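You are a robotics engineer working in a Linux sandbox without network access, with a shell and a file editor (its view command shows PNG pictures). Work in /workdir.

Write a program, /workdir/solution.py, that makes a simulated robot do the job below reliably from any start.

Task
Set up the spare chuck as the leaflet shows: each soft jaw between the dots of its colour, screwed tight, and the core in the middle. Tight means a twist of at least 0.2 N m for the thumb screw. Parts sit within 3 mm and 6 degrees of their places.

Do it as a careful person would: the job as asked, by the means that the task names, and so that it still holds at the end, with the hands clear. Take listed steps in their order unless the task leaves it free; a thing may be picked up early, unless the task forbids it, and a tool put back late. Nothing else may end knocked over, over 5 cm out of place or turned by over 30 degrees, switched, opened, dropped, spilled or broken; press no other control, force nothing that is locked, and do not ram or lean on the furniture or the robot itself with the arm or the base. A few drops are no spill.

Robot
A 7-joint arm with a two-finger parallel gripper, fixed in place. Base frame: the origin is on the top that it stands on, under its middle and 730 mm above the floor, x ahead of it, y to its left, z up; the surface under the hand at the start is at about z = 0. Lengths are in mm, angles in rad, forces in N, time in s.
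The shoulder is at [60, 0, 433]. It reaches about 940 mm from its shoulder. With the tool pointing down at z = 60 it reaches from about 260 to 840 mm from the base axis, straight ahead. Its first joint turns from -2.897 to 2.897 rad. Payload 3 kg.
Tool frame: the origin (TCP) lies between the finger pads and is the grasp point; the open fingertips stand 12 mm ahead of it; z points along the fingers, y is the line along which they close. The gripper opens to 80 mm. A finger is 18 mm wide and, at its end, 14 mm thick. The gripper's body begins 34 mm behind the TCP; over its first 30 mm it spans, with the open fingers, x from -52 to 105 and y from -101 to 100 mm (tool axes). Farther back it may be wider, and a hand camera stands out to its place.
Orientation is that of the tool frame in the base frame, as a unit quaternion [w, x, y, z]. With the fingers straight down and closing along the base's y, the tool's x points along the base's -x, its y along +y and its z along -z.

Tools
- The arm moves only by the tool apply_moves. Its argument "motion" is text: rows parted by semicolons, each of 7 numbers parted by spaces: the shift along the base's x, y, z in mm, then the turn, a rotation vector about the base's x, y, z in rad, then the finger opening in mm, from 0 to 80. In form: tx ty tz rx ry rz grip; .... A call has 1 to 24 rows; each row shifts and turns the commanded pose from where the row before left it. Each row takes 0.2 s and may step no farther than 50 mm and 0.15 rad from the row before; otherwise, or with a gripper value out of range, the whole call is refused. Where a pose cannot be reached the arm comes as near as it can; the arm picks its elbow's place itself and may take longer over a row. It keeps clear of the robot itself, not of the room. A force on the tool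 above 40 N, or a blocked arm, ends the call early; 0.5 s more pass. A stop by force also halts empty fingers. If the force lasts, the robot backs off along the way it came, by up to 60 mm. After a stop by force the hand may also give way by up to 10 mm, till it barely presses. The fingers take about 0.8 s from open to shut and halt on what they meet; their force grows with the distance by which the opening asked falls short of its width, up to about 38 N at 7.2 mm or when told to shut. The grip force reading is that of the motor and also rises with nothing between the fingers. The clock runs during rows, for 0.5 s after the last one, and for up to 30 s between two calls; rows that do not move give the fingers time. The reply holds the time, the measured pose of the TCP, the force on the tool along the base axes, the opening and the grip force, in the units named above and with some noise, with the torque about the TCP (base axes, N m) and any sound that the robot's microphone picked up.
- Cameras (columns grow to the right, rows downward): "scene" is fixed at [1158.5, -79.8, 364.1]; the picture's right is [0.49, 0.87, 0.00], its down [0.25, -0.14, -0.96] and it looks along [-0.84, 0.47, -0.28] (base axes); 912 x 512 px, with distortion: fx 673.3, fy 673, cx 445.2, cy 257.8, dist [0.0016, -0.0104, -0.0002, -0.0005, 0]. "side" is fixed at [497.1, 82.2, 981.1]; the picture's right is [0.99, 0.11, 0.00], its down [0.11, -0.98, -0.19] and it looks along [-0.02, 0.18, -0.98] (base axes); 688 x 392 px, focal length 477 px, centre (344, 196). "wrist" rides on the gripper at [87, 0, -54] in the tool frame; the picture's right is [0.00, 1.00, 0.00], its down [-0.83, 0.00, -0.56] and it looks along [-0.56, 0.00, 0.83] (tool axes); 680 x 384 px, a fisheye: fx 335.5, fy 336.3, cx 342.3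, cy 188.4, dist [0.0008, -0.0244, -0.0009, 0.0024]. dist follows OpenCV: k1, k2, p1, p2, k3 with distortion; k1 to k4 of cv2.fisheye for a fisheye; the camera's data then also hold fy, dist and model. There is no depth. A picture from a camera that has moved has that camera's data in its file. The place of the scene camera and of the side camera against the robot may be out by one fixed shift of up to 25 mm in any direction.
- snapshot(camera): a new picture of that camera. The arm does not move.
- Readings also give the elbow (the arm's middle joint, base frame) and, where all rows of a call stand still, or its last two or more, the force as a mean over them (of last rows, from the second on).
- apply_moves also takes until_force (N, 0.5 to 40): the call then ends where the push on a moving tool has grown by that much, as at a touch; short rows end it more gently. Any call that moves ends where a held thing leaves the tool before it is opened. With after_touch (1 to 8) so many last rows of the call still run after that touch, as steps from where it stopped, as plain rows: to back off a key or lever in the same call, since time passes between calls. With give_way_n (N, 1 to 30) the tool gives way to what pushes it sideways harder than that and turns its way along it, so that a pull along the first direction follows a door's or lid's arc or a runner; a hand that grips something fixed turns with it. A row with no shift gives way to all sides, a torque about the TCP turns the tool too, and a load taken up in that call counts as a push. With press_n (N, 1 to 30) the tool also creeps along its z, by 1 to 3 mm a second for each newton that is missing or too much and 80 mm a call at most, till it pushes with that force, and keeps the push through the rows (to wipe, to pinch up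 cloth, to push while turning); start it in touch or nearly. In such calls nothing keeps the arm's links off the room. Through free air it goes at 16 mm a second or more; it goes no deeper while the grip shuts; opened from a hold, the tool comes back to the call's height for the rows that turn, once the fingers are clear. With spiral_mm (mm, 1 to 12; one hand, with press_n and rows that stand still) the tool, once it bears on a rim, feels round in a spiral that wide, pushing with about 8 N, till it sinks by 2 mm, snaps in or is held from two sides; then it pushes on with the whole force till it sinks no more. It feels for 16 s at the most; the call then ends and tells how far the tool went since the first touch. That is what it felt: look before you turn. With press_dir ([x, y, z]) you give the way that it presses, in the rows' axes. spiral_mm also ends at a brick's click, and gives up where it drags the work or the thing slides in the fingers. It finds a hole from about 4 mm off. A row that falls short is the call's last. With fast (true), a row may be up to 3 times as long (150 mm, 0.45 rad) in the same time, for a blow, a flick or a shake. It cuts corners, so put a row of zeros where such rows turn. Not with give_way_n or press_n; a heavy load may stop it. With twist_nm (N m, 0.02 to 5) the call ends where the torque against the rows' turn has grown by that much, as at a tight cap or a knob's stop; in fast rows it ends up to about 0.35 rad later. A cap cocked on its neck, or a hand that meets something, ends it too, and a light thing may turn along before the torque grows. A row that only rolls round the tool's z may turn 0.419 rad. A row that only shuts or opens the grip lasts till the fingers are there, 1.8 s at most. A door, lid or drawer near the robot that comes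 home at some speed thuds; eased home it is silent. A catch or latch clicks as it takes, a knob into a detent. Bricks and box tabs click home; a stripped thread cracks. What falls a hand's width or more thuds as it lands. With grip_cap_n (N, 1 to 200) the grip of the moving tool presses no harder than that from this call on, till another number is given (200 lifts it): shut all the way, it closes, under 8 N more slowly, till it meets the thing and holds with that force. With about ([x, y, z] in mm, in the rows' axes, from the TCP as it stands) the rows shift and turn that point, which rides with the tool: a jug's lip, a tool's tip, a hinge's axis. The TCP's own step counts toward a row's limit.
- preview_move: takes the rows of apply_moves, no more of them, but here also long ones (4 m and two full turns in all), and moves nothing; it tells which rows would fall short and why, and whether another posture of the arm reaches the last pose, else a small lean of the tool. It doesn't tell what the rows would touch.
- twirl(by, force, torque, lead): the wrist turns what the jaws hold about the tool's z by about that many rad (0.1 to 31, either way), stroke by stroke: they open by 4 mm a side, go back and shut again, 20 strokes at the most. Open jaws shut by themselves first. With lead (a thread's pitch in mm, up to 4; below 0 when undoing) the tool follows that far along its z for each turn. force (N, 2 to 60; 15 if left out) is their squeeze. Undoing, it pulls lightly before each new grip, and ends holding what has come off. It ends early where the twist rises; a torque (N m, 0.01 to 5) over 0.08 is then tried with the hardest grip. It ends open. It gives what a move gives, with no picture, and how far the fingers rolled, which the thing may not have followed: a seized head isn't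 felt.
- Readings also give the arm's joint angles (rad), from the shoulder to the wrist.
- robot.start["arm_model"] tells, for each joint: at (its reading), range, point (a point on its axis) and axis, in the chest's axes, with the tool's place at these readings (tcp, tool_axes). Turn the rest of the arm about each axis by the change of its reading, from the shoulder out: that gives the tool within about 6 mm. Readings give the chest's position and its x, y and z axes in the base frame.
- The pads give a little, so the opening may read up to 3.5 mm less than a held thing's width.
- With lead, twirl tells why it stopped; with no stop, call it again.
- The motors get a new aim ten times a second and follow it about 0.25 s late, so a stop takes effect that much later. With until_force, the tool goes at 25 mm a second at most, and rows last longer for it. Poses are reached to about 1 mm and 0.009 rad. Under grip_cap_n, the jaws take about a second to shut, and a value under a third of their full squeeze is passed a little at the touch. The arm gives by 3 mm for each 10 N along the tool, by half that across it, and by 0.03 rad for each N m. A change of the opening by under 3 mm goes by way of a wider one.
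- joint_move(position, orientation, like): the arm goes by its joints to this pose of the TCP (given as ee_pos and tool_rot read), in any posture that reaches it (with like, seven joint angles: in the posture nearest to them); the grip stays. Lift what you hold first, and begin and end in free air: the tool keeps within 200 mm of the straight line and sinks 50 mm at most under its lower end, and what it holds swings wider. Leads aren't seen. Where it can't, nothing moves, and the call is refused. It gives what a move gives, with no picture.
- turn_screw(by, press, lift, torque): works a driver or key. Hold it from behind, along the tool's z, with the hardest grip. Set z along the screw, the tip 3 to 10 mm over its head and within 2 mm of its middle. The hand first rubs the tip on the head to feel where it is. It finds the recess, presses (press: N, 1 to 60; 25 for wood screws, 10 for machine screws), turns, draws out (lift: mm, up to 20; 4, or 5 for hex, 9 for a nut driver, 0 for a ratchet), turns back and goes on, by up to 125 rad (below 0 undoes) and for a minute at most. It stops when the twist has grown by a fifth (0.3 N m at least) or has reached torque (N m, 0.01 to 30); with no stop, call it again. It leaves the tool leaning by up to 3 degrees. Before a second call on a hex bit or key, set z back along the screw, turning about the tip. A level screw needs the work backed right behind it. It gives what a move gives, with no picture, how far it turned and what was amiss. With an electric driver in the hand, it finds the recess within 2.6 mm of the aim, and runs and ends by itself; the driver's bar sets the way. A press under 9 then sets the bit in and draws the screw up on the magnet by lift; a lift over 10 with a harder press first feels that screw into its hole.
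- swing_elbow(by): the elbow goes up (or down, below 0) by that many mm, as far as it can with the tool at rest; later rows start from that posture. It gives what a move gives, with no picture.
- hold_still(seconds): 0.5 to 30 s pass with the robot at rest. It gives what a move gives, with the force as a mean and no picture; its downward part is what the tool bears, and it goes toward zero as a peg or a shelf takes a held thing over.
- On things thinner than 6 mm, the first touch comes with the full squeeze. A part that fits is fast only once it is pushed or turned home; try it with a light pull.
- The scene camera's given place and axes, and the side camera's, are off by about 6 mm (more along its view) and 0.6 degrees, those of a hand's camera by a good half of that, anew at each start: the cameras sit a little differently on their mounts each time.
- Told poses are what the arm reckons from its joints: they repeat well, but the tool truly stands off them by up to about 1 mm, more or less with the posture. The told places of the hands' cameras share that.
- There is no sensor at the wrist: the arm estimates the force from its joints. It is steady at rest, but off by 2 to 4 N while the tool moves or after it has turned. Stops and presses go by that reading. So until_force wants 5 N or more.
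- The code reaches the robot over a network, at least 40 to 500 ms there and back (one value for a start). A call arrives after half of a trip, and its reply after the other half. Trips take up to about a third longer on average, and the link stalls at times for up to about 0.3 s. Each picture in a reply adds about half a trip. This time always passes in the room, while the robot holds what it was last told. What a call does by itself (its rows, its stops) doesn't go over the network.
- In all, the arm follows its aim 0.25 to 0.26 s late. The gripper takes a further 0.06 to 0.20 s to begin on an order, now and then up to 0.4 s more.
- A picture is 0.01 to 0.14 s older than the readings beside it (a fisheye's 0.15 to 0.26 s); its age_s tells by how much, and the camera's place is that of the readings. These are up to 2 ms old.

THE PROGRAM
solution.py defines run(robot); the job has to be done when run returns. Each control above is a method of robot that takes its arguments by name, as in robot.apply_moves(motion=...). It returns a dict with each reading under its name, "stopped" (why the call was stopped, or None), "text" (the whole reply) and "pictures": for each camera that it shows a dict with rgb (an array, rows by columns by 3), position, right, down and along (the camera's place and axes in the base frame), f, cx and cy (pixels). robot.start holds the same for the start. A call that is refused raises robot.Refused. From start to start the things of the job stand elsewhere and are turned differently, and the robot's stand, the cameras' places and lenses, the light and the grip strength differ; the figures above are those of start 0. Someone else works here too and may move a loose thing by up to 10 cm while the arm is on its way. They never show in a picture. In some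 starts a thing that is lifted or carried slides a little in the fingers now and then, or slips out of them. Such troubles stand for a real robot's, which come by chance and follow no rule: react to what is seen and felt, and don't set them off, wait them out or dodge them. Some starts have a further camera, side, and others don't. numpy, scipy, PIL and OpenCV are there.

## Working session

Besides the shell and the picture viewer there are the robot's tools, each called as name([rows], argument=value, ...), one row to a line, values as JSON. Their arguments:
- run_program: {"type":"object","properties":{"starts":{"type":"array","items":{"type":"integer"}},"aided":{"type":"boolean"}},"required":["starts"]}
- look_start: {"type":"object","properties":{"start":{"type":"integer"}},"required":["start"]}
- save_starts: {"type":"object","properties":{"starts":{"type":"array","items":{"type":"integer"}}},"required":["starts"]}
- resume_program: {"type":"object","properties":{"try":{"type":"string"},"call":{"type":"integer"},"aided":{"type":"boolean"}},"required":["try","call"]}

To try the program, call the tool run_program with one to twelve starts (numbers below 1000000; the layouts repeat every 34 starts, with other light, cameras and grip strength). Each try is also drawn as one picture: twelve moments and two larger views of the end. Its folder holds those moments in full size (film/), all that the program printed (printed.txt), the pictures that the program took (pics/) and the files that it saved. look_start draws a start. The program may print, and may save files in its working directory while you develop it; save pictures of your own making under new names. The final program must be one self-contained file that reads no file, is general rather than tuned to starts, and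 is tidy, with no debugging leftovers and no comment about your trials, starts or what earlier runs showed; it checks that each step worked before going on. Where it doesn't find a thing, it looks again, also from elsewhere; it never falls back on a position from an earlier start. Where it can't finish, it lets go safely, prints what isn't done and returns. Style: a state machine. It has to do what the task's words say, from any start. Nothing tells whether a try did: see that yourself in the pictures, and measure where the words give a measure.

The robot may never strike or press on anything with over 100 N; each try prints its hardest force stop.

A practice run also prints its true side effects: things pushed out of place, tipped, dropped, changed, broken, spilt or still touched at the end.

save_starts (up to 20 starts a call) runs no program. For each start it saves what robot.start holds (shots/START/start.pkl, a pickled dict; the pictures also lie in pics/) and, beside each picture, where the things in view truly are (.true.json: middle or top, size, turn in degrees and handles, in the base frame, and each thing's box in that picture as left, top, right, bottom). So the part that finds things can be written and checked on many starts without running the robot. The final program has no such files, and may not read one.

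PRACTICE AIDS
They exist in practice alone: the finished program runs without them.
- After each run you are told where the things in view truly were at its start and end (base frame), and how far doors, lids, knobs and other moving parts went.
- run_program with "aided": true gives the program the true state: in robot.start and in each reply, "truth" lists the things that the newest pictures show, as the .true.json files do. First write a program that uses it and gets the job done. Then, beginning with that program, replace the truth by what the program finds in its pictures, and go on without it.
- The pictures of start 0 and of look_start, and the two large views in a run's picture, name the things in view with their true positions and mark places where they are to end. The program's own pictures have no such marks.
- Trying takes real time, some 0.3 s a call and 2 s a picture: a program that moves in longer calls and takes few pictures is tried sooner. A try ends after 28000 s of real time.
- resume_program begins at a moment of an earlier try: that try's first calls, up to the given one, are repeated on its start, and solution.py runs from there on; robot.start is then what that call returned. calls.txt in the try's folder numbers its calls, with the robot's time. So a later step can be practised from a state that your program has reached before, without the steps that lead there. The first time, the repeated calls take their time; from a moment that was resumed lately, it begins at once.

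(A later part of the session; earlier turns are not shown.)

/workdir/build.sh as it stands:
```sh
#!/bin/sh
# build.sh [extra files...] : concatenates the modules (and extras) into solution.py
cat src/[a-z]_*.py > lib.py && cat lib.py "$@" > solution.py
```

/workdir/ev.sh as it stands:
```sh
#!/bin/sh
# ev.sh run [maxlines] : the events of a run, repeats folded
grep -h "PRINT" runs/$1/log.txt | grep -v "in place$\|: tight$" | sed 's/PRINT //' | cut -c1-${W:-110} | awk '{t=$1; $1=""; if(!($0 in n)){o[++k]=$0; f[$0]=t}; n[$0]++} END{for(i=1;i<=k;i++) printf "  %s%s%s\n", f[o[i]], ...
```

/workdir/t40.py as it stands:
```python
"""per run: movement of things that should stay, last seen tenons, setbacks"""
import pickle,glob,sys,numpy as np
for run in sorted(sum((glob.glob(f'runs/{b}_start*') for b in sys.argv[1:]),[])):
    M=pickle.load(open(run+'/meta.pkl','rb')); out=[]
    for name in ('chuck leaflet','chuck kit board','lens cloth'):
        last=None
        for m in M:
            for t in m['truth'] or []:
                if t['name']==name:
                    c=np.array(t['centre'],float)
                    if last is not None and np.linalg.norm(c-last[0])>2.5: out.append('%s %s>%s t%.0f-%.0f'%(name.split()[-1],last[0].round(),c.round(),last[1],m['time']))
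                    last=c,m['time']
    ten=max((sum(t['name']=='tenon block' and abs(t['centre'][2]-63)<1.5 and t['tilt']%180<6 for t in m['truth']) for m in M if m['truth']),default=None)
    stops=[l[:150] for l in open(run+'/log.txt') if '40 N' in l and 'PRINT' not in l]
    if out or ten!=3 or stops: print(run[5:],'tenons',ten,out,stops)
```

run_program(starts=[92,93,94,95,96,97,98,99,100,101,115,126], aided=true)

```text
start 92: the program ran to its end; ended at 1155 s after 439 calls; force stops 0; side effects: none; picture: runs/026_start92/film.png
truly, at the start (base frame, mm): depth stop middle [240.0, -243.0, 28.0], turned 141.0 degrees; tenon block middle [678.0, 283.0, 19.0], turned -93.0 degrees; red soft jaw middle [646.0, 153.0, 20.0], turned -45.0 degrees; tenon block middle [718.0, 117.0, 19.0], turned -175.0 degrees; yellow soft jaw middle [754.0, 263.0, 20.0], turned 161.0 degrees; tenon block middle [478.0, 276.0, 11.0], turned 168.0 degrees; blue soft jaw middle [597.0, 84.0, 20.0], turned -59.0 degrees; round mould core middle [304.0, -219.0, 35.0], turned -135.0 degrees; thumb screw middle [290.0, -64.0, 33.0], turned -135.0 degrees; thumb screw middle [244.0, -110.0, 33.0], turned -135.0 degrees; thumb screw middle [198.0, -156.0, 33.0], turned -135.0 degrees; spare chuck middle [438.0, 28.0, 35.0], turned -135.0 degrees; chuck kit board middle [460.0, 7.0, 21.0], turned -135.0 degrees; chuck leaflet middle [671.0, -175.0, 133.0], turned -135.0 degrees
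truly, at the end (base frame, mm): depth stop middle [438.0, 28.0, 52.0], turned 166.0 degrees; tenon block middle [464.0, 2.0, 63.0], turned -136.0 degrees; red soft jaw middle [473.0, -7.0, 74.0], turned -45.0 degrees; tenon block middle [448.0, 63.0, 63.0], turned 165.0 degrees; yellow soft jaw middle [451.0, 75.0, 74.0], turned 75.0 degrees; blue soft jaw middle [390.0, 15.0, 74.0], turned -165.0 degrees; round mould core middle [438.0, 28.0, 98.0], turned -91.0 degrees; thumb screw middle [454.0, 86.0, 77.0], turned -145.0 degrees; thumb screw middle [379.0, 12.0, 77.0], turned 142.0 degrees; thumb screw middle [481.0, -16.0, 77.0], turned 108.0 degrees; spare chuck middle [438.0, 28.0, 35.0], turned -135.0 degrees; chuck kit board middle [460.0, 7.0, 21.0], turned -135.0 degrees; chuck leaflet middle [671.0, -175.0, 133.0], turned -135.0 degrees
1154 The chuck is set up.

start 93: the program ran to its end; ended at 1341 s after 486 calls; force stops 0; side effects: none; picture: runs/026_start93/film.png
truly, at the start (base frame, mm): depth stop middle [354.0, -174.0, 28.0], turned -107.0 degrees; tenon block middle [648.0, 0.0, 19.0], turned 31.0 degrees; red soft jaw middle [650.0, 163.0, 20.0], turned -152.0 degrees; tenon block middle [552.0, 167.0, 19.0], turned 80.0 degrees; yellow soft jaw middle [692.0, 199.0, 20.0], turned -45.0 degrees; tenon block middle [748.0, 237.0, 19.0], turned -4.0 degrees; blue soft jaw middle [583.0, 72.0, 20.0], turned 79.0 degrees; round mould core middle [304.0, -219.0, 35.0], turned -135.0 degrees; thumb screw middle [290.0, -64.0, 33.0], turned -135.0 degrees; thumb screw middle [244.0, -110.0, 33.0], turned -135.0 degrees; thumb screw middle [198.0, -156.0, 33.0], turned -135.0 degrees; spare chuck middle [438.0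, 28.0, 35.0], turned -135.0 degrees; chuck kit board middle [460.0, 7.0, 21.0], turned -135.0 degrees; chuck leaflet middle [652.0, -186.0, 133.0], turned -135.0 degrees
truly, at the end (base frame, mm): depth stop middle [438.0, 28.0, 52.0], turned -114.0 degrees; tenon block middle [402.0, 17.0, 63.0], turned -75.0 degrees; red soft jaw middle [472.0, -7.0, 74.0], turned -45.0 degrees; tenon block middle [448.0, 63.0, 63.0], turned 75.0 degrees; yellow soft jaw middle [451.0, 75.0, 74.0], turned 74.0 degrees; tenon block middle [464.0, 1.0, 63.0], turned 45.0 degrees; blue soft jaw middle [390.0, 14.0, 74.0], turned -165.0 degrees; round mould core middle [438.0, 27.0, 98.0], turned -28.0 degrees; thumb screw middle [454.0, 86.0, 77.0], turned 120.0 degrees; thumb screw middle [379.0, 12.0, 77.0], turned 138.0 degrees; thumb screw middle [481.0, -16.0, 77.0], turned 109.0 degrees; spare chuck middle [438.0, 27.0, 35.0], turned -135.0 degrees; chuck kit board middle [460.0, 7.0, 21.0], turned -135.0 degrees; chuck leaflet middle [652.0, -186.0, 133.0], turned -135.0 degrees
1341 The chuck is set up.

start 94: the program ran to its end; ended at 1389 s after 492 calls; force stops 0; side effects: none; picture: runs/026_start94/film.png
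truly, at the start (base frame, mm): depth stop middle [774.0, 455.0, 28.0], turned -59.0 degrees; tenon block middle [574.0, 181.0, 19.0], turned 48.0 degrees; red soft jaw middle [241.0, 359.0, 20.0], turned 91.0 degrees; tenon block middle [400.0, 150.0, 11.0], turned -3.0 degrees; yellow soft jaw middle [170.0, 348.0, 20.0], turned 90.0 degrees; tenon block middle [184.0, 141.0, 11.0], turned 54.0 degrees; blue soft jaw middle [300.0, 348.0, 20.0], turned 90.0 degrees; round mould core middle [732.0, 389.0, 35.0], turned 134.0 degrees; thumb screw middle [640.0, 250.0, 33.0], turned 0.0 degrees; thumb screw middle [705.0, 250.0, 33.0], turned 0.0 degrees; thumb screw middle [764.0, 267.0, 33.0], turned -27.0 degrees; chuck leaflet middle [470.0, 593.0, 133.0], turned 0.0 degrees; spare chuck middle [470.0, 290.0, 35.0], turned 0.0 degrees; chuck kit board middle [470.0, 320.0, 21.0], turned 0.0 degrees
truly, at the end (base frame, mm): depth stop middle [470.0, 290.0, 52.0], turned 179.0 degrees; tenon block middle [438.0, 272.0, 63.0], turned 120.0 degrees; red soft jaw middle [470.0, 339.0, 74.0], turned 90.0 degrees; tenon block middle [502.0, 271.0, 63.0], turned 60.0 degrees; yellow soft jaw middle [428.0, 266.0, 74.0], turned -150.0 degrees; tenon block middle [470.0, 327.0, 63.0], turned 90.0 degrees; blue soft jaw middle [513.0, 265.0, 74.0], turned -30.0 degrees; round mould core middle [470.0, 290.0, 98.0], turned -59.0 degrees; thumb screw middle [417.0, 259.0, 77.0], turned -7.0 degrees; thumb screw middle [470.0, 351.0, 77.0], turned -34.0 degrees; thumb screw middle [523.0, 259.0, 77.0], turned 19.0 degrees; spare chuck middle [470.0, 290.0, 35.0], turned 0.0 degrees; chuck kit board middle [470.0, 320.0, 21.0], turned 0.0 degrees; chuck leaflet middle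 [470.0, 593.0, 133.0], turned 0.0 degrees
1389 The chuck is set up.

start 95: the program ran to its end; ended at 1172 s after 484 calls; force stops 0; side effects: none; picture: runs/026_start95/film.png
truly, at the start (base frame, mm): depth stop middle [726.0, 303.0, 28.0], turned -131.0 degrees; tenon block middle [74.0, 344.0, 19.0], turned 152.0 degrees; red soft jaw middle [235.0, 348.0, 20.0], turned 90.0 degrees; tenon block middle [175.0, 290.0, 19.0], turned -48.0 degrees; yellow soft jaw middle [170.0, 348.0, 20.0], turned 90.0 degrees; tenon block middle [231.0, 398.0, 19.0], turned -20.0 degrees; blue soft jaw middle [301.0, 347.0, 20.0], turned -26.0 degrees; round mould core middle [740.0, 370.0, 35.0], turned 0.0 degrees; thumb screw middle [640.0, 250.0, 33.0], turned 0.0 degrees; thumb screw middle [705.0, 250.0, 33.0], turned 0.0 degrees; thumb screw middle [787.0, 234.0, 33.0], turned 57.0 degrees; spare chuck middle [470.0, 290.0, 35.0], turned 0.0 degrees; chuck leaflet middle [473.0, 603.0, 133.0], turned 0.0 degrees; chuck kit board middle [470.0, 320.0, 21.0], turned 0.0 degrees
truly, at the end (base frame, mm): depth stop middle [470.0, 289.0, 52.0], turned -143.0 degrees; tenon block middle [470.0, 326.0, 63.0], turned 0.0 degrees; red soft jaw middle [470.0, 338.0, 74.0], turned 91.0 degrees; tenon block middle [502.0, 270.0, 63.0], turned -120.0 degrees; yellow soft jaw middle [427.0, 265.0, 74.0], turned -151.0 degrees; tenon block middle [438.0, 271.0, 63.0], turned -60.0 degrees; blue soft jaw middle [512.0, 264.0, 74.0], turned -30.0 degrees; round mould core middle [470.0, 289.0, 98.0], turned -90.0 degrees; thumb screw middle [470.0, 350.0, 77.0], turned -51.0 degrees; thumb screw middle [417.0, 259.0, 77.0], turned -2.0 degrees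; thumb screw middle [523.0, 258.0, 77.0], turned 13.0 degrees; spare chuck middle [470.0, 289.0, 35.0], turned 0.0 degrees; chuck kit board middle [470.0, 320.0, 21.0], turned 0.0 degrees; chuck leaflet middle [473.0, 603.0, 133.0], turned 0.0 degrees
1172 The chuck is set up.

start 96: the program ran to its end; ended at 1067 s after 431 calls; force stops 0; side effects: none; picture: runs/026_start96/film.png
truly, at the start (base frame, mm): depth stop middle [415.0, 334.0, 28.0], turned -104.0 degrees; tenon block middle [167.0, 289.0, 19.0], turned 159.0 degrees; red soft jaw middle [359.0, 672.0, 20.0], turned -143.0 degrees; tenon block middle [217.0, 612.0, 19.0], turned -121.0 degrees; yellow soft jaw middle [359.0, 771.0, 20.0], turned -114.0 degrees; tenon block middle [466.0, 488.0, 19.0], turned -67.0 degrees; blue soft jaw middle [348.0, 569.0, 20.0], turned 0.0 degrees; round mould core middle [350.0, 151.0, 35.0], turned 108.0 degrees; thumb screw middle [266.0, 244.0, 33.0], turned -162.0 degrees; thumb screw middle [250.0, 195.0, 33.0], turned -90.0 degrees; thumb screw middle [250.0, 130.0, 33.0], turned -90.0 degrees; spare chuck middle [290.0, 430.0, 35.0], turned -90.0 degrees
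truly, at the end (base frame, mm): depth stop middle [290.0, 430.0, 52.0], turned -86.0 degrees; tenon block middle [272.0, 461.0, 63.0], turned 30.0 degrees; red soft jaw middle [339.0, 430.0, 74.0], turned -1.0 degrees; tenon block middle [327.0, 429.0, 63.0], turned -180.0 degrees; yellow soft jaw middle [266.0, 472.0, 74.0], turned 120.0 degrees; tenon block middle [271.0, 398.0, 63.0], turned 150.0 degrees; blue soft jaw middle [265.0, 388.0, 74.0], turned -120.0 degrees; round mould core middle [290.0, 430.0, 98.0], turned 170.0 degrees; thumb screw middle [259.0, 377.0, 77.0], turned -117.0 degrees; thumb screw middle [351.0, 430.0, 77.0], turned -132.0 degrees; thumb screw middle [260.0, 483.0, 77.0], turned 131.0 degrees; spare chuck middle [290.0, 430.0, 35.0], turned -90.0 degrees; chuck kit board middle [320.0, 430.0, 21.0], turned -90.0 degrees; chuck leaflet middle [593.0, 430.0, 133.0], turned -90.0 degrees
1067 The chuck is set up.

start 97: the program ran to its end; ended at 1229 s after 456 calls; force stops 0; side effects: none; picture: runs/026_start97/film.png
truly, at the start (base frame, mm): depth stop middle [653.0, 337.0, 28.0], turned 123.0 degrees; tenon block middle [151.0, 208.0, 19.0], turned 112.0 degrees; red soft jaw middle [235.0, 348.0, 20.0], turned 90.0 degrees; tenon block middle [357.0, 467.0, 19.0], turned -18.0 degrees; yellow soft jaw middle [84.0, 357.0, 20.0], turned -129.0 degrees; tenon block middle [253.0, 449.0, 19.0], turned 66.0 degrees; blue soft jaw middle [330.0, 338.0, 20.0], turned -62.0 degrees; round mould core middle [740.0, 370.0, 35.0], turned 0.0 degrees; thumb screw middle [640.0, 250.0, 33.0], turned 0.0 degrees; thumb screw middle [705.0, 250.0, 33.0], turned 0.0 degrees; thumb screw middle [776.0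, 268.0, 33.0], turned 60.0 degrees; chuck leaflet middle [470.0, 593.0, 133.0], turned 0.0 degrees
truly, at the end (base frame, mm): depth stop middle [470.0, 290.0, 52.0], turned 139.0 degrees; tenon block middle [502.0, 272.0, 63.0], turned 60.0 degrees; red soft jaw middle [470.0, 339.0, 74.0], turned 90.0 degrees; tenon block middle [470.0, 327.0, 63.0], turned 0.0 degrees; yellow soft jaw middle [427.0, 266.0, 74.0], turned -150.0 degrees; tenon block middle [438.0, 272.0, 63.0], turned -150.0 degrees; blue soft jaw middle [512.0, 265.0, 74.0], turned -30.0 degrees; round mould core middle [470.0, 290.0, 98.0], turned -102.0 degrees; thumb screw middle [417.0, 260.0, 77.0], turned 12.0 degrees; thumb screw middle [470.0, 351.0, 77.0], turned -48.0 degrees; thumb screw middle [523.0, 259.0, 77.0], turned 117.0 degrees; spare chuck middle [470.0, 290.0, 35.0], turned 0.0 degrees; chuck kit board middle [470.0, 320.0, 21.0], turned 0.0 degrees; chuck leaflet middle [470.0, 593.0, 133.0], turned 0.0 degrees
1229 The chuck is set up.

start 98: the program ran to its end; ended at 1238 s after 435 calls; force stops 0; side effects: none; picture: runs/026_start98/film.png
truly, at the start (base frame, mm): depth stop middle [427.0, 277.0, 28.0], turned -10.0 degrees; tenon block middle [322.0, 274.0, 19.0], turned -27.0 degrees; red soft jaw middle [348.0, 615.0, 20.0], turned 0.0 degrees; tenon block middle [171.0, 745.0, 19.0], turned 14.0 degrees; yellow soft jaw middle [331.0, 700.0, 20.0], turned 41.0 degrees; tenon block middle [398.0, 403.0, 19.0], turned 136.0 degrees; blue soft jaw middle [348.0, 550.0, 20.0], turned 0.0 degrees; round mould core middle [353.0, 120.0, 35.0], turned 131.0 degrees; thumb screw middle [250.0, 210.0, 33.0], turned -90.0 degrees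; thumb screw middle [267.0, 126.0, 33.0], turned 34.0 degrees; thumb screw middle [250.0, 80.0, 33.0], turned -90.0 degrees; spare chuck middle [290.0, 380.0, 35.0], turned -90.0 degrees; chuck kit board middle [320.0, 380.0, 21.0], turned -90.0 degrees; chuck leaflet middle [593.0, 380.0, 133.0], turned -90.0 degrees
truly, at the end (base frame, mm): depth stop middle [290.0, 380.0, 52.0], turned 89.0 degrees; tenon block middle [327.0, 380.0, 63.0], turned -90.0 degrees; red soft jaw middle [340.0, 380.0, 74.0], turned 0.0 degrees; tenon block middle [271.0, 348.0, 63.0], turned 60.0 degrees; yellow soft jaw middle [266.0, 422.0, 74.0], turned 121.0 degrees; tenon block middle [272.0, 412.0, 63.0], turned -150.0 degrees; blue soft jaw middle [265.0, 337.0, 74.0], turned -121.0 degrees; round mould core middle [290.0, 381.0, 98.0], turned -154.0 degrees; thumb screw middle [259.0, 327.0, 77.0], turned -101.0 degrees; thumb screw middle [260.0, 433.0, 77.0], turned -87.0 degrees; thumb screw middle [351.0, 380.0, 77.0], turned -67.0 degrees; spare chuck middle [290.0, 380.0, 35.0], turned -90.0 degrees; chuck kit board middle [320.0, 380.0, 21.0], turned -90.0 degrees; chuck leaflet middle [593.0, 380.0, 133.0], turned -90.0 degrees
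1238 The chuck is set up.

start 99: the program ran to its end; ended at 1062 s after 433 calls; force stops 0; side effects: none; picture: runs/026_start99/film.png
truly, at the start (base frame, mm): depth stop middle [556.0, 310.0, 28.0], turned -142.0 degrees; tenon block middle [402.0, 86.0, 19.0], turned -171.0 degrees; red soft jaw middle [331.0, 241.0, 20.0], turned -156.0 degrees; tenon block middle [483.0, 326.0, 19.0], turned -14.0 degrees; yellow soft jaw middle [248.0, 236.0, 20.0], turned 23.0 degrees; tenon block middle [332.0, 133.0, 19.0], turned -6.0 degrees; blue soft jaw middle [400.0, 248.0, 20.0], turned 90.0 degrees; round mould core middle [840.0, 270.0, 35.0], turned 0.0 degrees; thumb screw middle [740.0, 150.0, 33.0], turned 0.0 degrees; thumb screw middle [805.0, 150.0, 33.0], turned 0.0 degrees; thumb screw middle [860.0, 132.0, 33.0], turned -169.0 degrees; spare chuck middle [570.0, 190.0, 35.0], turned 0.0 degrees; chuck kit board middle [570.0, 220.0, 21.0], turned 0.0 degrees
truly, at the end (base frame, mm): depth stop middle [570.0, 189.0, 52.0], turned -162.0 degrees; tenon block middle [570.0, 226.0, 63.0], turned 90.0 degrees; red soft jaw middle [570.0, 238.0, 74.0], turned 90.0 degrees; tenon block middle [537.0, 171.0, 63.0], turned -60.0 degrees; yellow soft jaw middle [527.0, 166.0, 74.0], turned -150.0 degrees; tenon block middle [602.0, 171.0, 63.0], turned -30.0 degrees; blue soft jaw middle [613.0, 165.0, 74.0], turned -30.0 degrees; round mould core middle [570.0, 189.0, 98.0], turned -103.0 degrees; thumb screw middle [517.0, 159.0, 77.0], turned -7.0 degrees; thumb screw middle [570.0, 250.0, 77.0], turned -35.0 degrees; thumb screw middle [623.0, 159.0, 77.0], turned 157.0 degrees; spare chuck middle [570.0, 189.0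, 35.0], turned 0.0 degrees; chuck kit board middle [570.0, 220.0, 21.0], turned 0.0 degrees; chuck leaflet middle [570.0, 492.0, 133.0], turned 0.0 degrees
1062 The chuck is set up.

start 100: the program ran to its end; ended at 1313 s after 476 calls; force stops 0; side effects: none; picture: runs/026_start100/film.png
truly, at the start (base frame, mm): depth stop middle [690.0, 254.0, 28.0], turned 138.0 degrees; tenon block middle [195.0, 301.0, 19.0], turned -16.0 degrees; red soft jaw middle [335.0, 248.0, 20.0], turned 90.0 degrees; tenon block middle [288.0, 303.0, 19.0], turned -93.0 degrees; yellow soft jaw middle [248.0, 229.0, 20.0], turned 161.0 degrees; tenon block middle [186.0, 210.0, 19.0], turned -43.0 degrees; blue soft jaw middle [415.0, 231.0, 20.0], turned -172.0 degrees; round mould core middle [827.0, 264.0, 35.0], turned 30.0 degrees; thumb screw middle [740.0, 150.0, 33.0], turned 0.0 degrees; thumb screw middle [805.0, 150.0, 33.0], turned 0.0 degrees; thumb screw middle [874.0, 134.0, 33.0], turned 19.0 degrees; spare chuck middle [570.0, 190.0, 35.0], turned 0.0 degrees; chuck kit board middle [570.0, 220.0, 21.0], turned 0.0 degrees
truly, at the end (base frame, mm): depth stop middle [570.0, 190.0, 52.0], turned 34.0 degrees; tenon block middle [570.0, 226.0, 63.0], turned 180.0 degrees; red soft jaw middle [570.0, 239.0, 74.0], turned 90.0 degrees; tenon block middle [538.0, 171.0, 63.0], turned -60.0 degrees; yellow soft jaw middle [527.0, 165.0, 74.0], turned -150.0 degrees; tenon block middle [602.0, 171.0, 63.0], turned -119.0 degrees; blue soft jaw middle [612.0, 166.0, 74.0], turned -29.0 degrees; round mould core middle [571.0, 191.0, 98.0], turned -76.0 degrees; thumb screw middle [517.0, 159.0, 77.0], turned -24.0 degrees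; thumb screw middle [570.0, 251.0, 77.0], turned -52.0 degrees; thumb screw middle [623.0, 159.0, 77.0], turned 106.0 degrees; spare chuck middle [570.0, 190.0, 35.0], turned 0.0 degrees; chuck kit board middle [570.0, 220.0, 21.0], turned 0.0 degrees; chuck leaflet middle [570.0, 493.0, 133.0], turned 0.0 degrees
1313 The chuck is set up.

start 101: the program ran to its end; ended at 1145 s after 502 calls; force stops 0; side effects: none; picture: runs/026_start101/film.png
truly, at the start (base frame, mm): depth stop middle [713.0, 102.0, 28.0], turned 128.0 degrees; tenon block middle [383.0, 306.0, 19.0], turned 159.0 degrees; red soft jaw middle [335.0, 248.0, 20.0], turned 90.0 degrees; tenon block middle [377.0, 333.0, 19.0], turned 87.0 degrees; yellow soft jaw middle [250.0, 233.0, 20.0], turned -21.0 degrees; tenon block middle [442.0, 235.0, 19.0], turned 121.0 degrees; blue soft jaw middle [400.0, 248.0, 20.0], turned 90.0 degrees; round mould core middle [840.0, 270.0, 35.0], turned 0.0 degrees; thumb screw middle [657.0, 149.0, 32.0], turned -79.0 degrees; thumb screw middle [805.0, 150.0, 33.0], turned 0.0 degrees; thumb screw middle [870.0, 150.0, 33.0], turned 0.0 degrees; chuck leaflet middle [570.0, 493.0, 133.0], turned 0.0 degrees
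truly, at the end (base frame, mm): depth stop middle [569.0, 190.0, 52.0], turned -153.0 degrees; tenon block middle [537.0, 171.0, 63.0], turned 120.0 degrees; red soft jaw middle [570.0, 238.0, 74.0], turned 90.0 degrees; tenon block middle [569.0, 226.0, 63.0], turned 90.0 degrees; yellow soft jaw middle [526.0, 165.0, 74.0], turned -150.0 degrees; tenon block middle [601.0, 171.0, 63.0], turned 60.0 degrees; blue soft jaw middle [612.0, 165.0, 74.0], turned -30.0 degrees; round mould core middle [569.0, 189.0, 98.0], turned -103.0 degrees; thumb screw middle [517.0, 159.0, 77.0], turned -41.0 degrees; thumb screw middle [622.0, 159.0, 77.0], turned -64.0 degrees; thumb screw middle [570.0, 251.0, 77.0], turned -35.0 degrees; spare chuck middle [569.0, 190.0, 35.0], turned 0.0 degrees; chuck kit board middle [570.0, 220.0, 21.0], turned 0.0 degrees; chuck leaflet middle [570.0, 493.0, 133.0], turned 0.0 degrees
1145 The chuck is set up.

start 115: the program ran to its end; ended at 1180 s after 479 calls; force stops 0; side effects: none; picture: runs/026_start115/film.png
truly, at the start (base frame, mm): depth stop middle [687.0, 464.0, 28.0], turned -121.0 degrees; tenon block middle [311.0, 141.0, 11.0], turned 92.0 degrees; red soft jaw middle [235.0, 348.0, 20.0], turned 90.0 degrees; tenon block middle [90.0, 256.0, 19.0], turned 69.0 degrees; yellow soft jaw middle [133.0, 330.0, 20.0], turned 58.0 degrees; tenon block middle [199.0, 216.0, 19.0], turned -152.0 degrees; blue soft jaw middle [300.0, 348.0, 20.0], turned 90.0 degrees; round mould core middle [740.0, 370.0, 35.0], turned 0.0 degrees; thumb screw middle [640.0, 250.0, 33.0], turned 0.0 degrees; thumb screw middle [705.0, 250.0, 33.0], turned 0.0 degrees; thumb screw middle [850.0, 226.0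, 32.0], turned 89.0 degrees; spare chuck middle [470.0, 290.0, 35.0], turned 0.0 degrees; chuck kit board middle [470.0, 320.0, 21.0], turned 0.0 degrees
truly, at the end (base frame, mm): depth stop middle [470.0, 289.0, 52.0], turned -47.0 degrees; tenon block middle [438.0, 271.0, 63.0], turned -150.0 degrees; red soft jaw middle [471.0, 338.0, 74.0], turned 90.0 degrees; tenon block middle [471.0, 326.0, 63.0], turned 90.0 degrees; yellow soft jaw middle [426.0, 265.0, 74.0], turned -150.0 degrees; tenon block middle [502.0, 271.0, 63.0], turned 150.0 degrees; blue soft jaw middle [513.0, 265.0, 74.0], turned -30.0 degrees; round mould core middle [470.0, 289.0, 98.0], turned 152.0 degrees; thumb screw middle [470.0, 350.0, 77.0], turned -65.0 degrees; thumb screw middle [523.0, 258.0, 77.0], turned -60.0 degrees; thumb screw middle [417.0, 259.0, 77.0], turned -124.0 degrees; spare chuck middle [470.0, 289.0, 35.0], turned 0.0 degrees; chuck kit board middle [470.0, 320.0, 21.0], turned 0.0 degrees; chuck leaflet middle [401.0, 594.0, 133.0], turned 0.0 degrees
1180 The chuck is set up.

start 126: the program ran to its end; ended at 1287 s after 553 calls; force stops 0; side effects: none; picture: runs/026_start126/film.png
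truly, at the start (base frame, mm): depth stop middle [240.0, -243.0, 28.0], turned 141.0 degrees; tenon block middle [678.0, 283.0, 19.0], turned -93.0 degrees; red soft jaw middle [646.0, 153.0, 20.0], turned -45.0 degrees; tenon block middle [718.0, 117.0, 19.0], turned -175.0 degrees; yellow soft jaw middle [754.0, 263.0, 20.0], turned 161.0 degrees; tenon block middle [478.0, 276.0, 11.0], turned 168.0 degrees; blue soft jaw middle [597.0, 84.0, 20.0], turned -59.0 degrees; round mould core middle [304.0, -219.0, 35.0], turned -135.0 degrees; thumb screw middle [290.0, -64.0, 33.0], turned -135.0 degrees; thumb screw middle [244.0, -110.0, 33.0], turned -135.0 degrees; thumb screw middle [198.0, -156.0, 33.0], turned -135.0 degrees; spare chuck middle [438.0, 28.0, 35.0], turned -135.0 degrees; chuck kit board middle [460.0, 7.0, 21.0], turned -135.0 degrees
truly, at the end (base frame, mm): depth stop middle [438.0, 28.0, 52.0], turned 169.0 degrees; tenon block middle [448.0, 64.0, 63.0], turned -16.0 degrees; red soft jaw middle [472.0, -8.0, 74.0], turned -46.0 degrees; tenon block middle [464.0, 1.0, 63.0], turned 45.0 degrees; yellow soft jaw middle [452.0, 76.0, 74.0], turned 75.0 degrees; tenon block middle [403.0, 18.0, 63.0], turned 104.0 degrees; blue soft jaw middle [391.0, 15.0, 74.0], turned -166.0 degrees; round mould core middle [438.0, 28.0, 98.0], turned -27.0 degrees; thumb screw middle [454.0, 87.0, 77.0], turned -84.0 degrees; thumb screw middle [481.0, -16.0, 77.0], turned 82.0 degrees; thumb screw middle [379.0, 13.0, 77.0], turned 148.0 degrees; spare chuck middle [438.0, 28.0, 35.0], turned -135.0 degrees; chuck kit board middle [460.0, 7.0, 21.0], turned -135.0 degrees; chuck leaflet middle [671.0, -175.0, 133.0], turned -135.0 degrees
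1287 The chuck is set up.
```

```bash
cd /workdir; cp -r src src_v22; python3 t40.py 026; for s in 92 93 94 95 96 97 98 99 100 101 115 126; do echo "== $s"; W=90 ./ev.sh 026_start$s 8 | grep -v "set up"; done; python3 t43.py 026 | head -8
```

```text
== 92
  1096 approach: the core is not seen where it was
== 93
  180 pick: lifting was stopped: stopped in row 6: the held thing left the tool; the command
  344 insert: a move was stopped: the held thing left the tool; the commanded pose is now th
== 94
  1283 pick: lifting was stopped: stopped in row 8: the held thing left the tool; the comman
== 95
  169 pick: the fingers are 0 mm apart, not on the tenon block
  370 the thumb screw has slid in the fingers
== 96
== 97
  406 the thumb screw has slid in the fingers
== 98
== 99
== 100
  85 pick: the fingers are 0 mm apart, not on the depth stop
== 101
  100 pick: the fingers are 0 mm apart, not on the tenon block
== 115
== 126
  143 insert: the fingers are 0 mm apart, not on the tenon block
  177 approach: the tenon block is not seen where it was
  232 pick: lifting was stopped: stopped in row 7: the held thing left the tool; the command
  352 insert: a move was stopped: the held thing left the tool; the commanded pose is now th
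36 [('T T R T!', 29), ('T T R T R!', 2), ('T R T R T!', 2), ('T R T R T R!', 1), ('T T R T~0.26 R T~0.30', 1), ('T T R T~0.28', 1)]
026_start126 84/171 T 81/-138 T 77/-90 R T 77/149 R! 77/148
026_start92 84/-124 T 81/-5 R T 78/112 R T! 77/-144
026_start93 84/159 T 81/-151 R T 77/-120 R T! 77/138
026_start95 84/35 T 81/83 R T 77/96 R T 77/13 R! 77/13
026_start95 84/-31 T 81/20 T 77/68 R T~0.26 77/-48 R T~0.30 77/-51
026_start97 84/-22 T 81/23 T 77/69 R T 77/-48 R! 77/-48
026_start99 84/177 T 81/-134 T 77/-84 R T~0.28 77/157
```

```bash
cd /workdir; sed -n 30,220p src/a_geometry.py
```

```text
    axis, angle = np.asarray(axis, float), np.asarray(angle, float)[..., None, None]
    cross = np.cross(np.eye(3), axis[..., None, :])
    return np.eye(3) + np.sin(angle) * cross + (1 - np.cos(angle)) * (cross @ cross)


def pose(position=(0, 0, 0), rotation=np.eye(3)):
    position = np.asarray(position, float)
    result = np.zeros(np.broadcast_shapes(position.shape[:-1], rotation.shape[:-2]) + (4, 4))
    result[..., :3, :3], result[..., :3, 3], result[..., 3, 3] = rotation, position, 1
    return result


def shifted(frame, step):
    return pose(frame[..., :3, 3] + step, frame[..., :3, :3])


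def nudged(frame, change):
    """The frame after a shift (change[:3]) and a turn about its own origin (change[3:])."""
    return pose(frame[:3, 3] + change[:3], Rotation.from_rotvec(change[3:]).as_matrix() @ frame[:3, :3])


def outward(frame, points):
    """Points given in a frame (or in many frames), expressed in its parent frame."""
    return points @ np.swapaxes(frame[..., :3, :3], -1, -2) + frame[..., None, :3, 3]


def inward(frame, points):
    return (points - frame[:3, 3]) @ frame[:3, :3]


def turn_between(start, end):
    return Rotation.from_matrix(end[..., :3, :3] @ np.swapaxes(start[..., :3, :3], -1, -2)).as_rotvec()


def grid(*ranges):
    """All combinations of the given values, one to a row."""
    return np.stack(np.meshgrid(*ranges, indexing="ij"), -1).reshape(-1, len(ranges))


def circle(radius, centre, count):
    """Points and tangents of a level circle."""
    angle = (np.arange(count)[:, None] + 0.5) * 2 * np.pi / count
    cos, sin = np.cos(angle), np.sin(angle)
    return centre + radius * (cos * X + sin * Y), cos * Y - sin * X


def line(start, end, count):
    """Points and tangents of a straight edge, its corners left out."""
    start, end = np.asarray(start, float), np.asarray(end, float)
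    share = np.arange(1, count + 1)[:, None] / (count + 1)
    return start + share * (end - start), np.ones_like(share) * unit(end - start)


def joined(edges):
    return tuple(np.concatenate(column) for column in zip(*edges))


def square(side, centre, count):
    corners = np.asarray(centre) + side / 2 * np.array([X + Y, Y - X, -X - Y, X - Y])
    return joined([line(corners[i - 1], corners[i], count) for i in range(4)])


def overlap_of_slabs(start, step, half):
    """Where, as a share of its step, a ray enters and leaves the region |coordinate| < half."""
    step = np.where(np.abs(step) < 1e-9, 1e-9, step)
    near, far = (-half - start) / step, (half - start) / step
    return np.minimum(near, far), np.maximum(near, far)


class Box:
    def __init__(self, x, y, z, frame=pose()):
        low, high = np.sort([x, y, z]).T
        self.half = (high - low) / 2
        self.frame = frame @ pose((high + low) / 2)

    def distance(self, points):
        excess = np.abs(inward(self.frame, points)) - self.half
        return np.linalg.norm(np.maximum(excess, 0), axis=-1) + np.minimum(excess.max(-1), 0)

    def hides(self, eye, points):
        start = inward(self.frame, eye)
        enter, leave = overlap_of_slabs(start, inward(self.frame, points) - start, self.half - 0.2)
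        return np.maximum(enter.max(-1), 0) < np.minimum(leave.min(-1), 1)

    def surface(self, spacing):
        points = grid(*[np.linspace(-1, 1, int(np.ceil(2 * h / spacing)) + 1) for h in self.half])
        return outward(self.frame, points[np.abs(points).max(1) == 1] * self.half)

    def edges(self, eye, spacing):
        return self.twelve_edges(*np.clip(2 * self.half / spacing, 3, 40).astype(int))

    @lru_cache(maxsize=None)
    def twelve_edges(self, *counts):
        edges = []
        for axis, count in enumerate(counts):
            for corner in grid((-1, 1), (-1, 1)):
                ends = [np.insert(corner, axis, end) * self.half for end in (-1, 1)]
                edges.append(line(*outward(self.frame, np.array(ends)), count))
        return joined(edges)


class Barrel:
    """An upright cylinder, or a cone if the radius at its top differs."""

    def __init__(self, z, radius, top_radius=None, at=(0, 0)):
        self.centre, self.half = np.array([*at, np.mean(z)]), (z[1] - z[0]) / 2
        self.radii = np.array([radius, top_radius or radius])

    def radius_at(self, height):
        return np.interp(height, (-self.half, self.half), self.radii)

    def distance(self, points):
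        local = points - self.centre
        radial = np.hypot(local[..., 0], local[..., 1]) - self.radius_at(local[..., 2])
        axial = np.abs(local[..., 2]) - self.half
        return np.hypot(np.maximum(radial, 0), np.maximum(axial, 0)) + np.minimum(np.maximum(radial, axial), 0)

    def hides(self, eye, points):
        start, step = eye - self.centre, points - eye
        enter, leave = overlap_of_slabs(start[2], step[..., 2], self.half - 0.2)
        nearest = -(step[..., :2] @ start[:2]) / np.maximum((step[..., :2] ** 2).sum(-1), 1e-9)
        enter, leave = np.maximum(enter, 0), np.minimum(leave, 1)
        passing = start + np.clip(nearest, enter, leave)[..., None] * step
        inside = np.hypot(passing[..., 0], passing[..., 1]) < self.radius_at(passing[..., 2]) - 0.2
        return (enter < leave) & inside

    def surface(self, spacing):
        heights = np.linspace(-self.half, self.half, int(np.ceil(2 * self.half / spacing)) + 1)
        rings = [(self.radius_at(height), height) for height in heights]
        rings += [(radius, height) for rim, height in zip(self.radii, (-self.half, self.half))
                  for radius in np.arange(rim - spacing, 0, -spacing)]
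        return np.concatenate([circle(radius, self.centre + height * Z, max(int(6.3 * radius / spacing), 4))[0]
                               for radius, height in rings])

    def edges(self, eye, spacing):
        ends = self.centre + np.outer((-self.half, self.half), Z)
        edges = [circle(radius, end, int(np.clip(6.3 * radius / spacing, 8, 90)))
                 for radius, end in zip(self.radii, ends)]
        away = (eye - self.centre)[:2]
        lean = np.diff(self.radii)[0] / (2 * self.half) * (eye - self.centre)[2]
        spread = (self.radii.mean() + lean) / max(np.linalg.norm(away), 1e-6)
        if abs(spread) < 1:
            for angle in np.arctan2(away[1], away[0]) + np.arccos(spread) * np.array([-1, 1]):
                radial = np.cos(angle) * X + np.sin(angle) * Y
                edges.append(line(*(ends + np.outer(self.radii, radial)), max(int(2 * self.half / spacing), 2)))
        return joined(edges)


class Shape:
    """A union of solids, with the level outlines of its holes and dots as marks."""

    def __init__(self, *solids, marks=()):
        self.solids, self.marks = solids, list(marks)

    def distance(self, points):
        return np.min([solid.distance(points) for solid in self.solids], axis=0)

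    def hides(self, eye, points):
        return np.any([solid.hides(eye, points) for solid in self.solids], axis=0)

    @lru_cache(maxsize=None)
    def surface(self, spacing):
        points = np.concatenate([solid.surface(spacing) for solid in self.solids])
        return points[self.distance(points) > -0.1]

    def edges(self, eye, spacing):
        """Points and tangents of the edges, outlines and marks that show from a place."""
        marks = [mark for mark in self.marks if abs(unit(eye - mark[0][0])[2]) > 0.35]
        points, tangents = joined([solid.edges(eye, spacing) for solid in self.solids] + marks)
        shown = ~self.hides(eye, points)
        return points[shown], tangents[shown]


@dataclass(eq=False)
class Body:
    shape: Shape
    pose: np.ndarray

    @property
    def position(self):
        return self.pose[:3, 3]

    def distance(self, points):
        return self.shape.distance(inward(self.pose, points))

    def hides(self, eye, points):
        return self.shape.hides(inward(self.pose, eye), inward(self.pose, points))
```

```bash
cd /workdir; sed -n 1,187p src/e_pictures.py; sed -n 1,9p src/g_motion.py
```

```text
# ---------------------------------------------------------------------------------------------
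# Pictures
# ---------------------------------------------------------------------------------------------

def sample(image, pixels):
    """Bilinear values of an image at pixels (column, row) of any shape."""
    flat = pixels.reshape(-1, 2).astype(np.float32)
    rows = np.resize(flat, (len(flat) // 256 + 1, 256, 2))
    values = cv2.remap(image, rows, None, cv2.INTER_LINEAR, borderMode=cv2.BORDER_REPLICATE)
    return values.reshape((-1,) + image.shape[2:])[:len(flat)].reshape(pixels.shape[:-1] + image.shape[2:])


# Colours as stretches between two points of (log red / green, log blue / green), with grey at zero.
PALETTE = {"red": ((0.65, -0.03), (1.25, -0.12)), "blue": ((-0.2, 0.44), (-0.55, 0.7)),
           "yellow": ((0.1, -0.6), (0.22, -1.35)), "copper": ((0.34, -0.33), (0.6, -0.56)),
           "grey": ((0.02, -0.02), (-0.06, 0.02)), "board": ((-0.24, 0.07), (-0.29, 0.1)),
           "mat": ((-0.35, -0.19), (-0.41, -0.21)), "wood": ((0.16, -0.25), (0.2, -0.34))}


def chroma(tone):
    return tone[..., [0, 2]] - tone[..., [1]]


def ramp(value, start, end):
    return np.clip((value - start) / (end - start), 0, 1)


@dataclass
class Calibration:
    """What all pictures share: the camera's error in its own frame, and the chroma that grey has."""
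    mount: np.ndarray = field(default_factory=pose)
    grey: np.ndarray = field(default_factory=lambda: np.zeros(2, np.float32))
    done: bool = False


@dataclass
class Outline:
    """A body's visible edge points and their tangents in its own frame; their pixels and normals in a picture."""
    points: np.ndarray
    tangents: np.ndarray
    pixels: np.ndarray
    normals: np.ndarray


class Picture:
    """A picture of the wrist camera."""

    def __init__(self, data, calibration, hand):
        axes = Rotation.from_matrix(np.c_[data["right"], data["down"], data["along"]]).as_matrix()
        self.told, self.calibration, self.hand = pose(data["position"], axes), calibration, hand
        self.focal, self.middle = np.array([data["f"], data["fy"]]), np.array([data["cx"], data["cy"]])
        self.lens = np.r_[np.asarray(data["dist"])[::-1], 1]
        self.rgb = data["rgb"].astype(np.float32)
        self.size = np.array(self.rgb.shape[1::-1])
        smooth, level = (cv2.GaussianBlur(self.rgb, (0, 0), blur) + 12 for blur in (0.9, 5))
        self.tone = np.log(smooth)
        dx, dy = (cv2.Sobel(smooth, -1, *order, scale=1 / 8) / level for order in ((1, 0), (0, 1)))
        self.tensor = np.dstack([(dx * dx).mean(2), (dx * dy).mean(2), (dy * dy).mean(2)])

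    @cached_property
    def colours(self):
        """For each colour of the parts, how likely each pixel is to have it."""
        tint = cv2.GaussianBlur(chroma(self.tone), (0, 0), 0.8) - self.calibration.grey
        gaps = []
        for start, end in np.float32(list(PALETTE.values())):
            share = np.clip((tint - start) @ (end - start) / np.sum((end - start) ** 2), 0, 1)
            gaps.append(np.sum((tint - start - share[..., None] * (end - start)) ** 2, -1))
        odds = np.exp((np.min(gaps, 0) - gaps) / 0.012)
        colours = dict(zip(PALETTE, odds / odds.sum(0)))
        light = self.tone.mean(2)
        around = cv2.medianBlur(np.uint8(40 * light[::4, ::4]), 31)
        light = light - cv2.resize(around.astype(np.float32) / 40, tuple(self.size))
        colours["steel"] = colours["grey"] * ramp(light, -0.55, -0.15)
        colours["black"] = colours["grey"] * ramp(light, 0.25, -0.15)
        return colours

    @property
    def camera(self):
        return self.told @ self.calibration.mount

    @property
    def eye(self):
        return self.camera[:3, 3]

    def project(self, points):
        local = inward(self.camera, points)
        radius = np.maximum(np.hypot(local[..., 0], local[..., 1]), 1e-9)
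        angle = np.arctan2(radius, local[..., 2])
        scale = angle * np.polyval(self.lens, angle ** 2) / radius
        return self.middle + self.focal * local[..., :2] * scale[..., None]

    def trace(self, points, tangents):
        """The pixels of points on edges, and the edges' normals there."""
        pixels, ahead = self.project(np.stack([points, points + 0.1 * tangents]))
        return pixels, unit(ahead - pixels)[:, ::-1] * (1, -1)

    def frames(self, points):
        """Which points fall on the lit part of the picture."""
        pixels = self.project(points)
        return (np.all((pixels > 4) & (pixels < self.size - 5), -1)
                & (np.linalg.norm((pixels - self.middle) / self.focal, axis=-1) < 0.98))

    def scale_at(self, point):
        """mm to a pixel."""
        return np.linalg.norm(point - self.eye) / self.focal[0]

    def contrast(self, pixels, normals):
        """By how much the picture changes more across an edge than along it."""
        xx, xy, yy = np.moveaxis(sample(self.tensor, pixels), -1, 0)
        across = xx * normals[..., 0] ** 2 + 2 * xy * normals[..., 0] * normals[..., 1] + yy * normals[..., 1] ** 2
        return np.sqrt(np.maximum(across, 0)) - np.sqrt(np.maximum(xx + yy - across, 0))

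    def edginess(self, pixels, normals, plain=0.03):
        """The same from 0 to 1; an edge of the contrast plain gets three quarters."""
        return np.tanh(np.maximum(self.contrast(pixels, normals), 0) / plain)


class View:
    """A picture, with the bodies that may stand between the camera and the things round a point."""

    def __init__(self, picture, obstacles=(), point=None, of_hand=False):
        self.picture, self.blockers, self.of_hand = picture, picture.hand + list(obstacles), of_hand
        if point is not None:
            cloud = point + grid(*[np.linspace(-32, 32, 7)] * 2, (-20, 20))
            self.blockers = [body for body in self.blockers if body.hides(picture.eye, cloud).any()]

    def shows(self, points):
        shown = self.picture.frames(points)
        for body in self.blockers:
            shown = shown & ~body.hides(self.picture.eye, points)
        return shown

    def outline(self, body):
        picture = self.picture
        points, tangents = body.shape.edges(inward(body.pose, picture.eye), 4 * picture.scale_at(body.position))
        shown = self.shows(outward(body.pose, points))
        if body.shape is TENON.shape and self.of_hand:      # its chamfers make its width a poor guide to its distance
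            shown &= np.abs(tangents @ body.pose[:3, :3].T @ picture.camera[:3, 0]) > 0.7
        elif body.shape is TENON.shape:                     # its sides mirror what it stands on
            shown &= points @ np.round(body.pose[2, :3]) > 5.3
        points, tangents = points[shown], tangents[shown]
        return Outline(points, tangents, *picture.trace(outward(body.pose, points), tangents @ body.pose[:3, :3].T))


@dataclass
class Matches:
    """Edge points of a body, and where a picture shows each of them."""
    picture: Picture
    points: np.ndarray
    pixels: np.ndarray
    normals: np.ndarray
    weights: np.ndarray

    def misses(self, frame):
        return ((self.picture.project(outward(frame, self.points)) - self.pixels) * self.normals).sum(1)


def match_edges(view, body, reach):
    """Look across each edge of a body, up to reach pixels far, for the edge in the picture."""
    picture, outline = view.picture, view.outline(body)
    points, pixels, normals = outline.points, outline.pixels, outline.normals
    steps = np.arange(-reach, reach + 0.1, 0.5)
    contrast = picture.contrast(pixels[:, None] + steps[:, None] * normals[:, None], normals[:, None])
    before, middle, after = contrast[:, :-2], contrast[:, 1:-1], contrast[:, 2:]
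    merit = np.where((middle >= before) & (middle > after), middle, 0) * np.exp(-(steps[1:-1] / reach) ** 2)
    rows, best = np.arange(len(points)), merit.argmax(1)
    before, middle, after = before[rows, best], middle[rows, best], after[rows, best]
    offset = steps[best + 1] + 0.25 * np.clip((after - before) / np.maximum(2 * middle - before - after, 1e-9), -1, 1)
    weights = np.clip(merit[rows, best] / 0.05 - 0.15, 0, 1)
    return Matches(picture, points, pixels + offset[:, None] * normals, normals, weights)


def close_in(matches, frame_for, unknown, tolerance):
    """Robust Gauss-Newton steps on unknowns that are expected to lie within about 1 of zero."""
    def misses(trial):
        frame = frame_for(trial)
        return np.concatenate([match.misses(frame) for match in matches])

    trust = np.concatenate([match.weights * min(1, 25 / (match.weights.sum() + 1)) for match in matches])
    basis = np.eye(len(unknown))
    for _ in range(3):
        miss = misses(unknown)
        slopes = np.array([misses(unknown + 1e-3 * step) - miss for step in basis]) * 1e3
        weighted = slopes * trust / (1 + (miss / tolerance) ** 2)
        unknown = unknown - np.linalg.solve(weighted @ slopes.T + basis, weighted @ miss + unknown)
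    return unknown

# ---------------------------------------------------------------------------------------------
# Moving
# ---------------------------------------------------------------------------------------------

class Setback(Exception):
    """A step did not go as planned; the job takes stock and tries again."""


class Arm:
```

```bash
cd /workdir; ./build.sh; wc -l solution.py; md5sum solution.py; cp solution.py final_v1.py; grep -n -i "truth\|pickle\|open(\|debug\|TODO\|start [0-9]\|trial[^)\[: ,@]" solution.py | head; awk 'length>120' solution.py | wc -l; grep -n "^$" solution.py | awk -F: 'p2+2==$1 && p1+1==$1 {print "3 blank at",$1} {p2=p1; p1=$1}'; ls runs/026_start92 | head -20; head -c 600 runs/026_start92/calls.txt; ls runs/026_start92/film | head -20
```

```text
2033 solution.py
6c2d72da2e5caa910c0878b22925f840  solution.py
0
calls.txt
film
film.png
log.txt
meta.pkl
pics
printed.txt
solution.py
1 1.8 s joint_move
2 3.0 s hold_still
3 3.2 s snapshot
4 5.2 s joint_move
5 6.4 s hold_still
6 6.6 s snapshot
7 9.2 s joint_move
8 10.4 s hold_still
9 10.6 s snapshot
10 12.8 s joint_move
11 14.0 s hold_still
12 14.2 s snapshot
13 16.4 s joint_move
14 17.6 s hold_still
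15 17.9 s snapshot
16 20.4 s joint_move
17 21.6 s hold_still
18 21.8 s snapshot
19 24.1 s joint_move
20 25.3 s hold_still
21 25.5 s snapshot
22 27.7 s joint_move
23 28.9 s hold_still
24 29.1 s snapshot
25 30.8 s joint_move
26 32.0 s hold_still
27 32.2 s snapshot
28 34.1 s joint_move
29 35.3 s hold_still
30 35.6 s snapshot
31 37.00_0s.png
01_22s.png
02_71s.png
03_96s.png
04_122s.png
05_173s.png
06_218s.png
07_304s.png
08_376s.png
09_605s.png
10_1047s.png
11_1155s.pnggrep: Unmatched [, [^, [:, [., or [=
```

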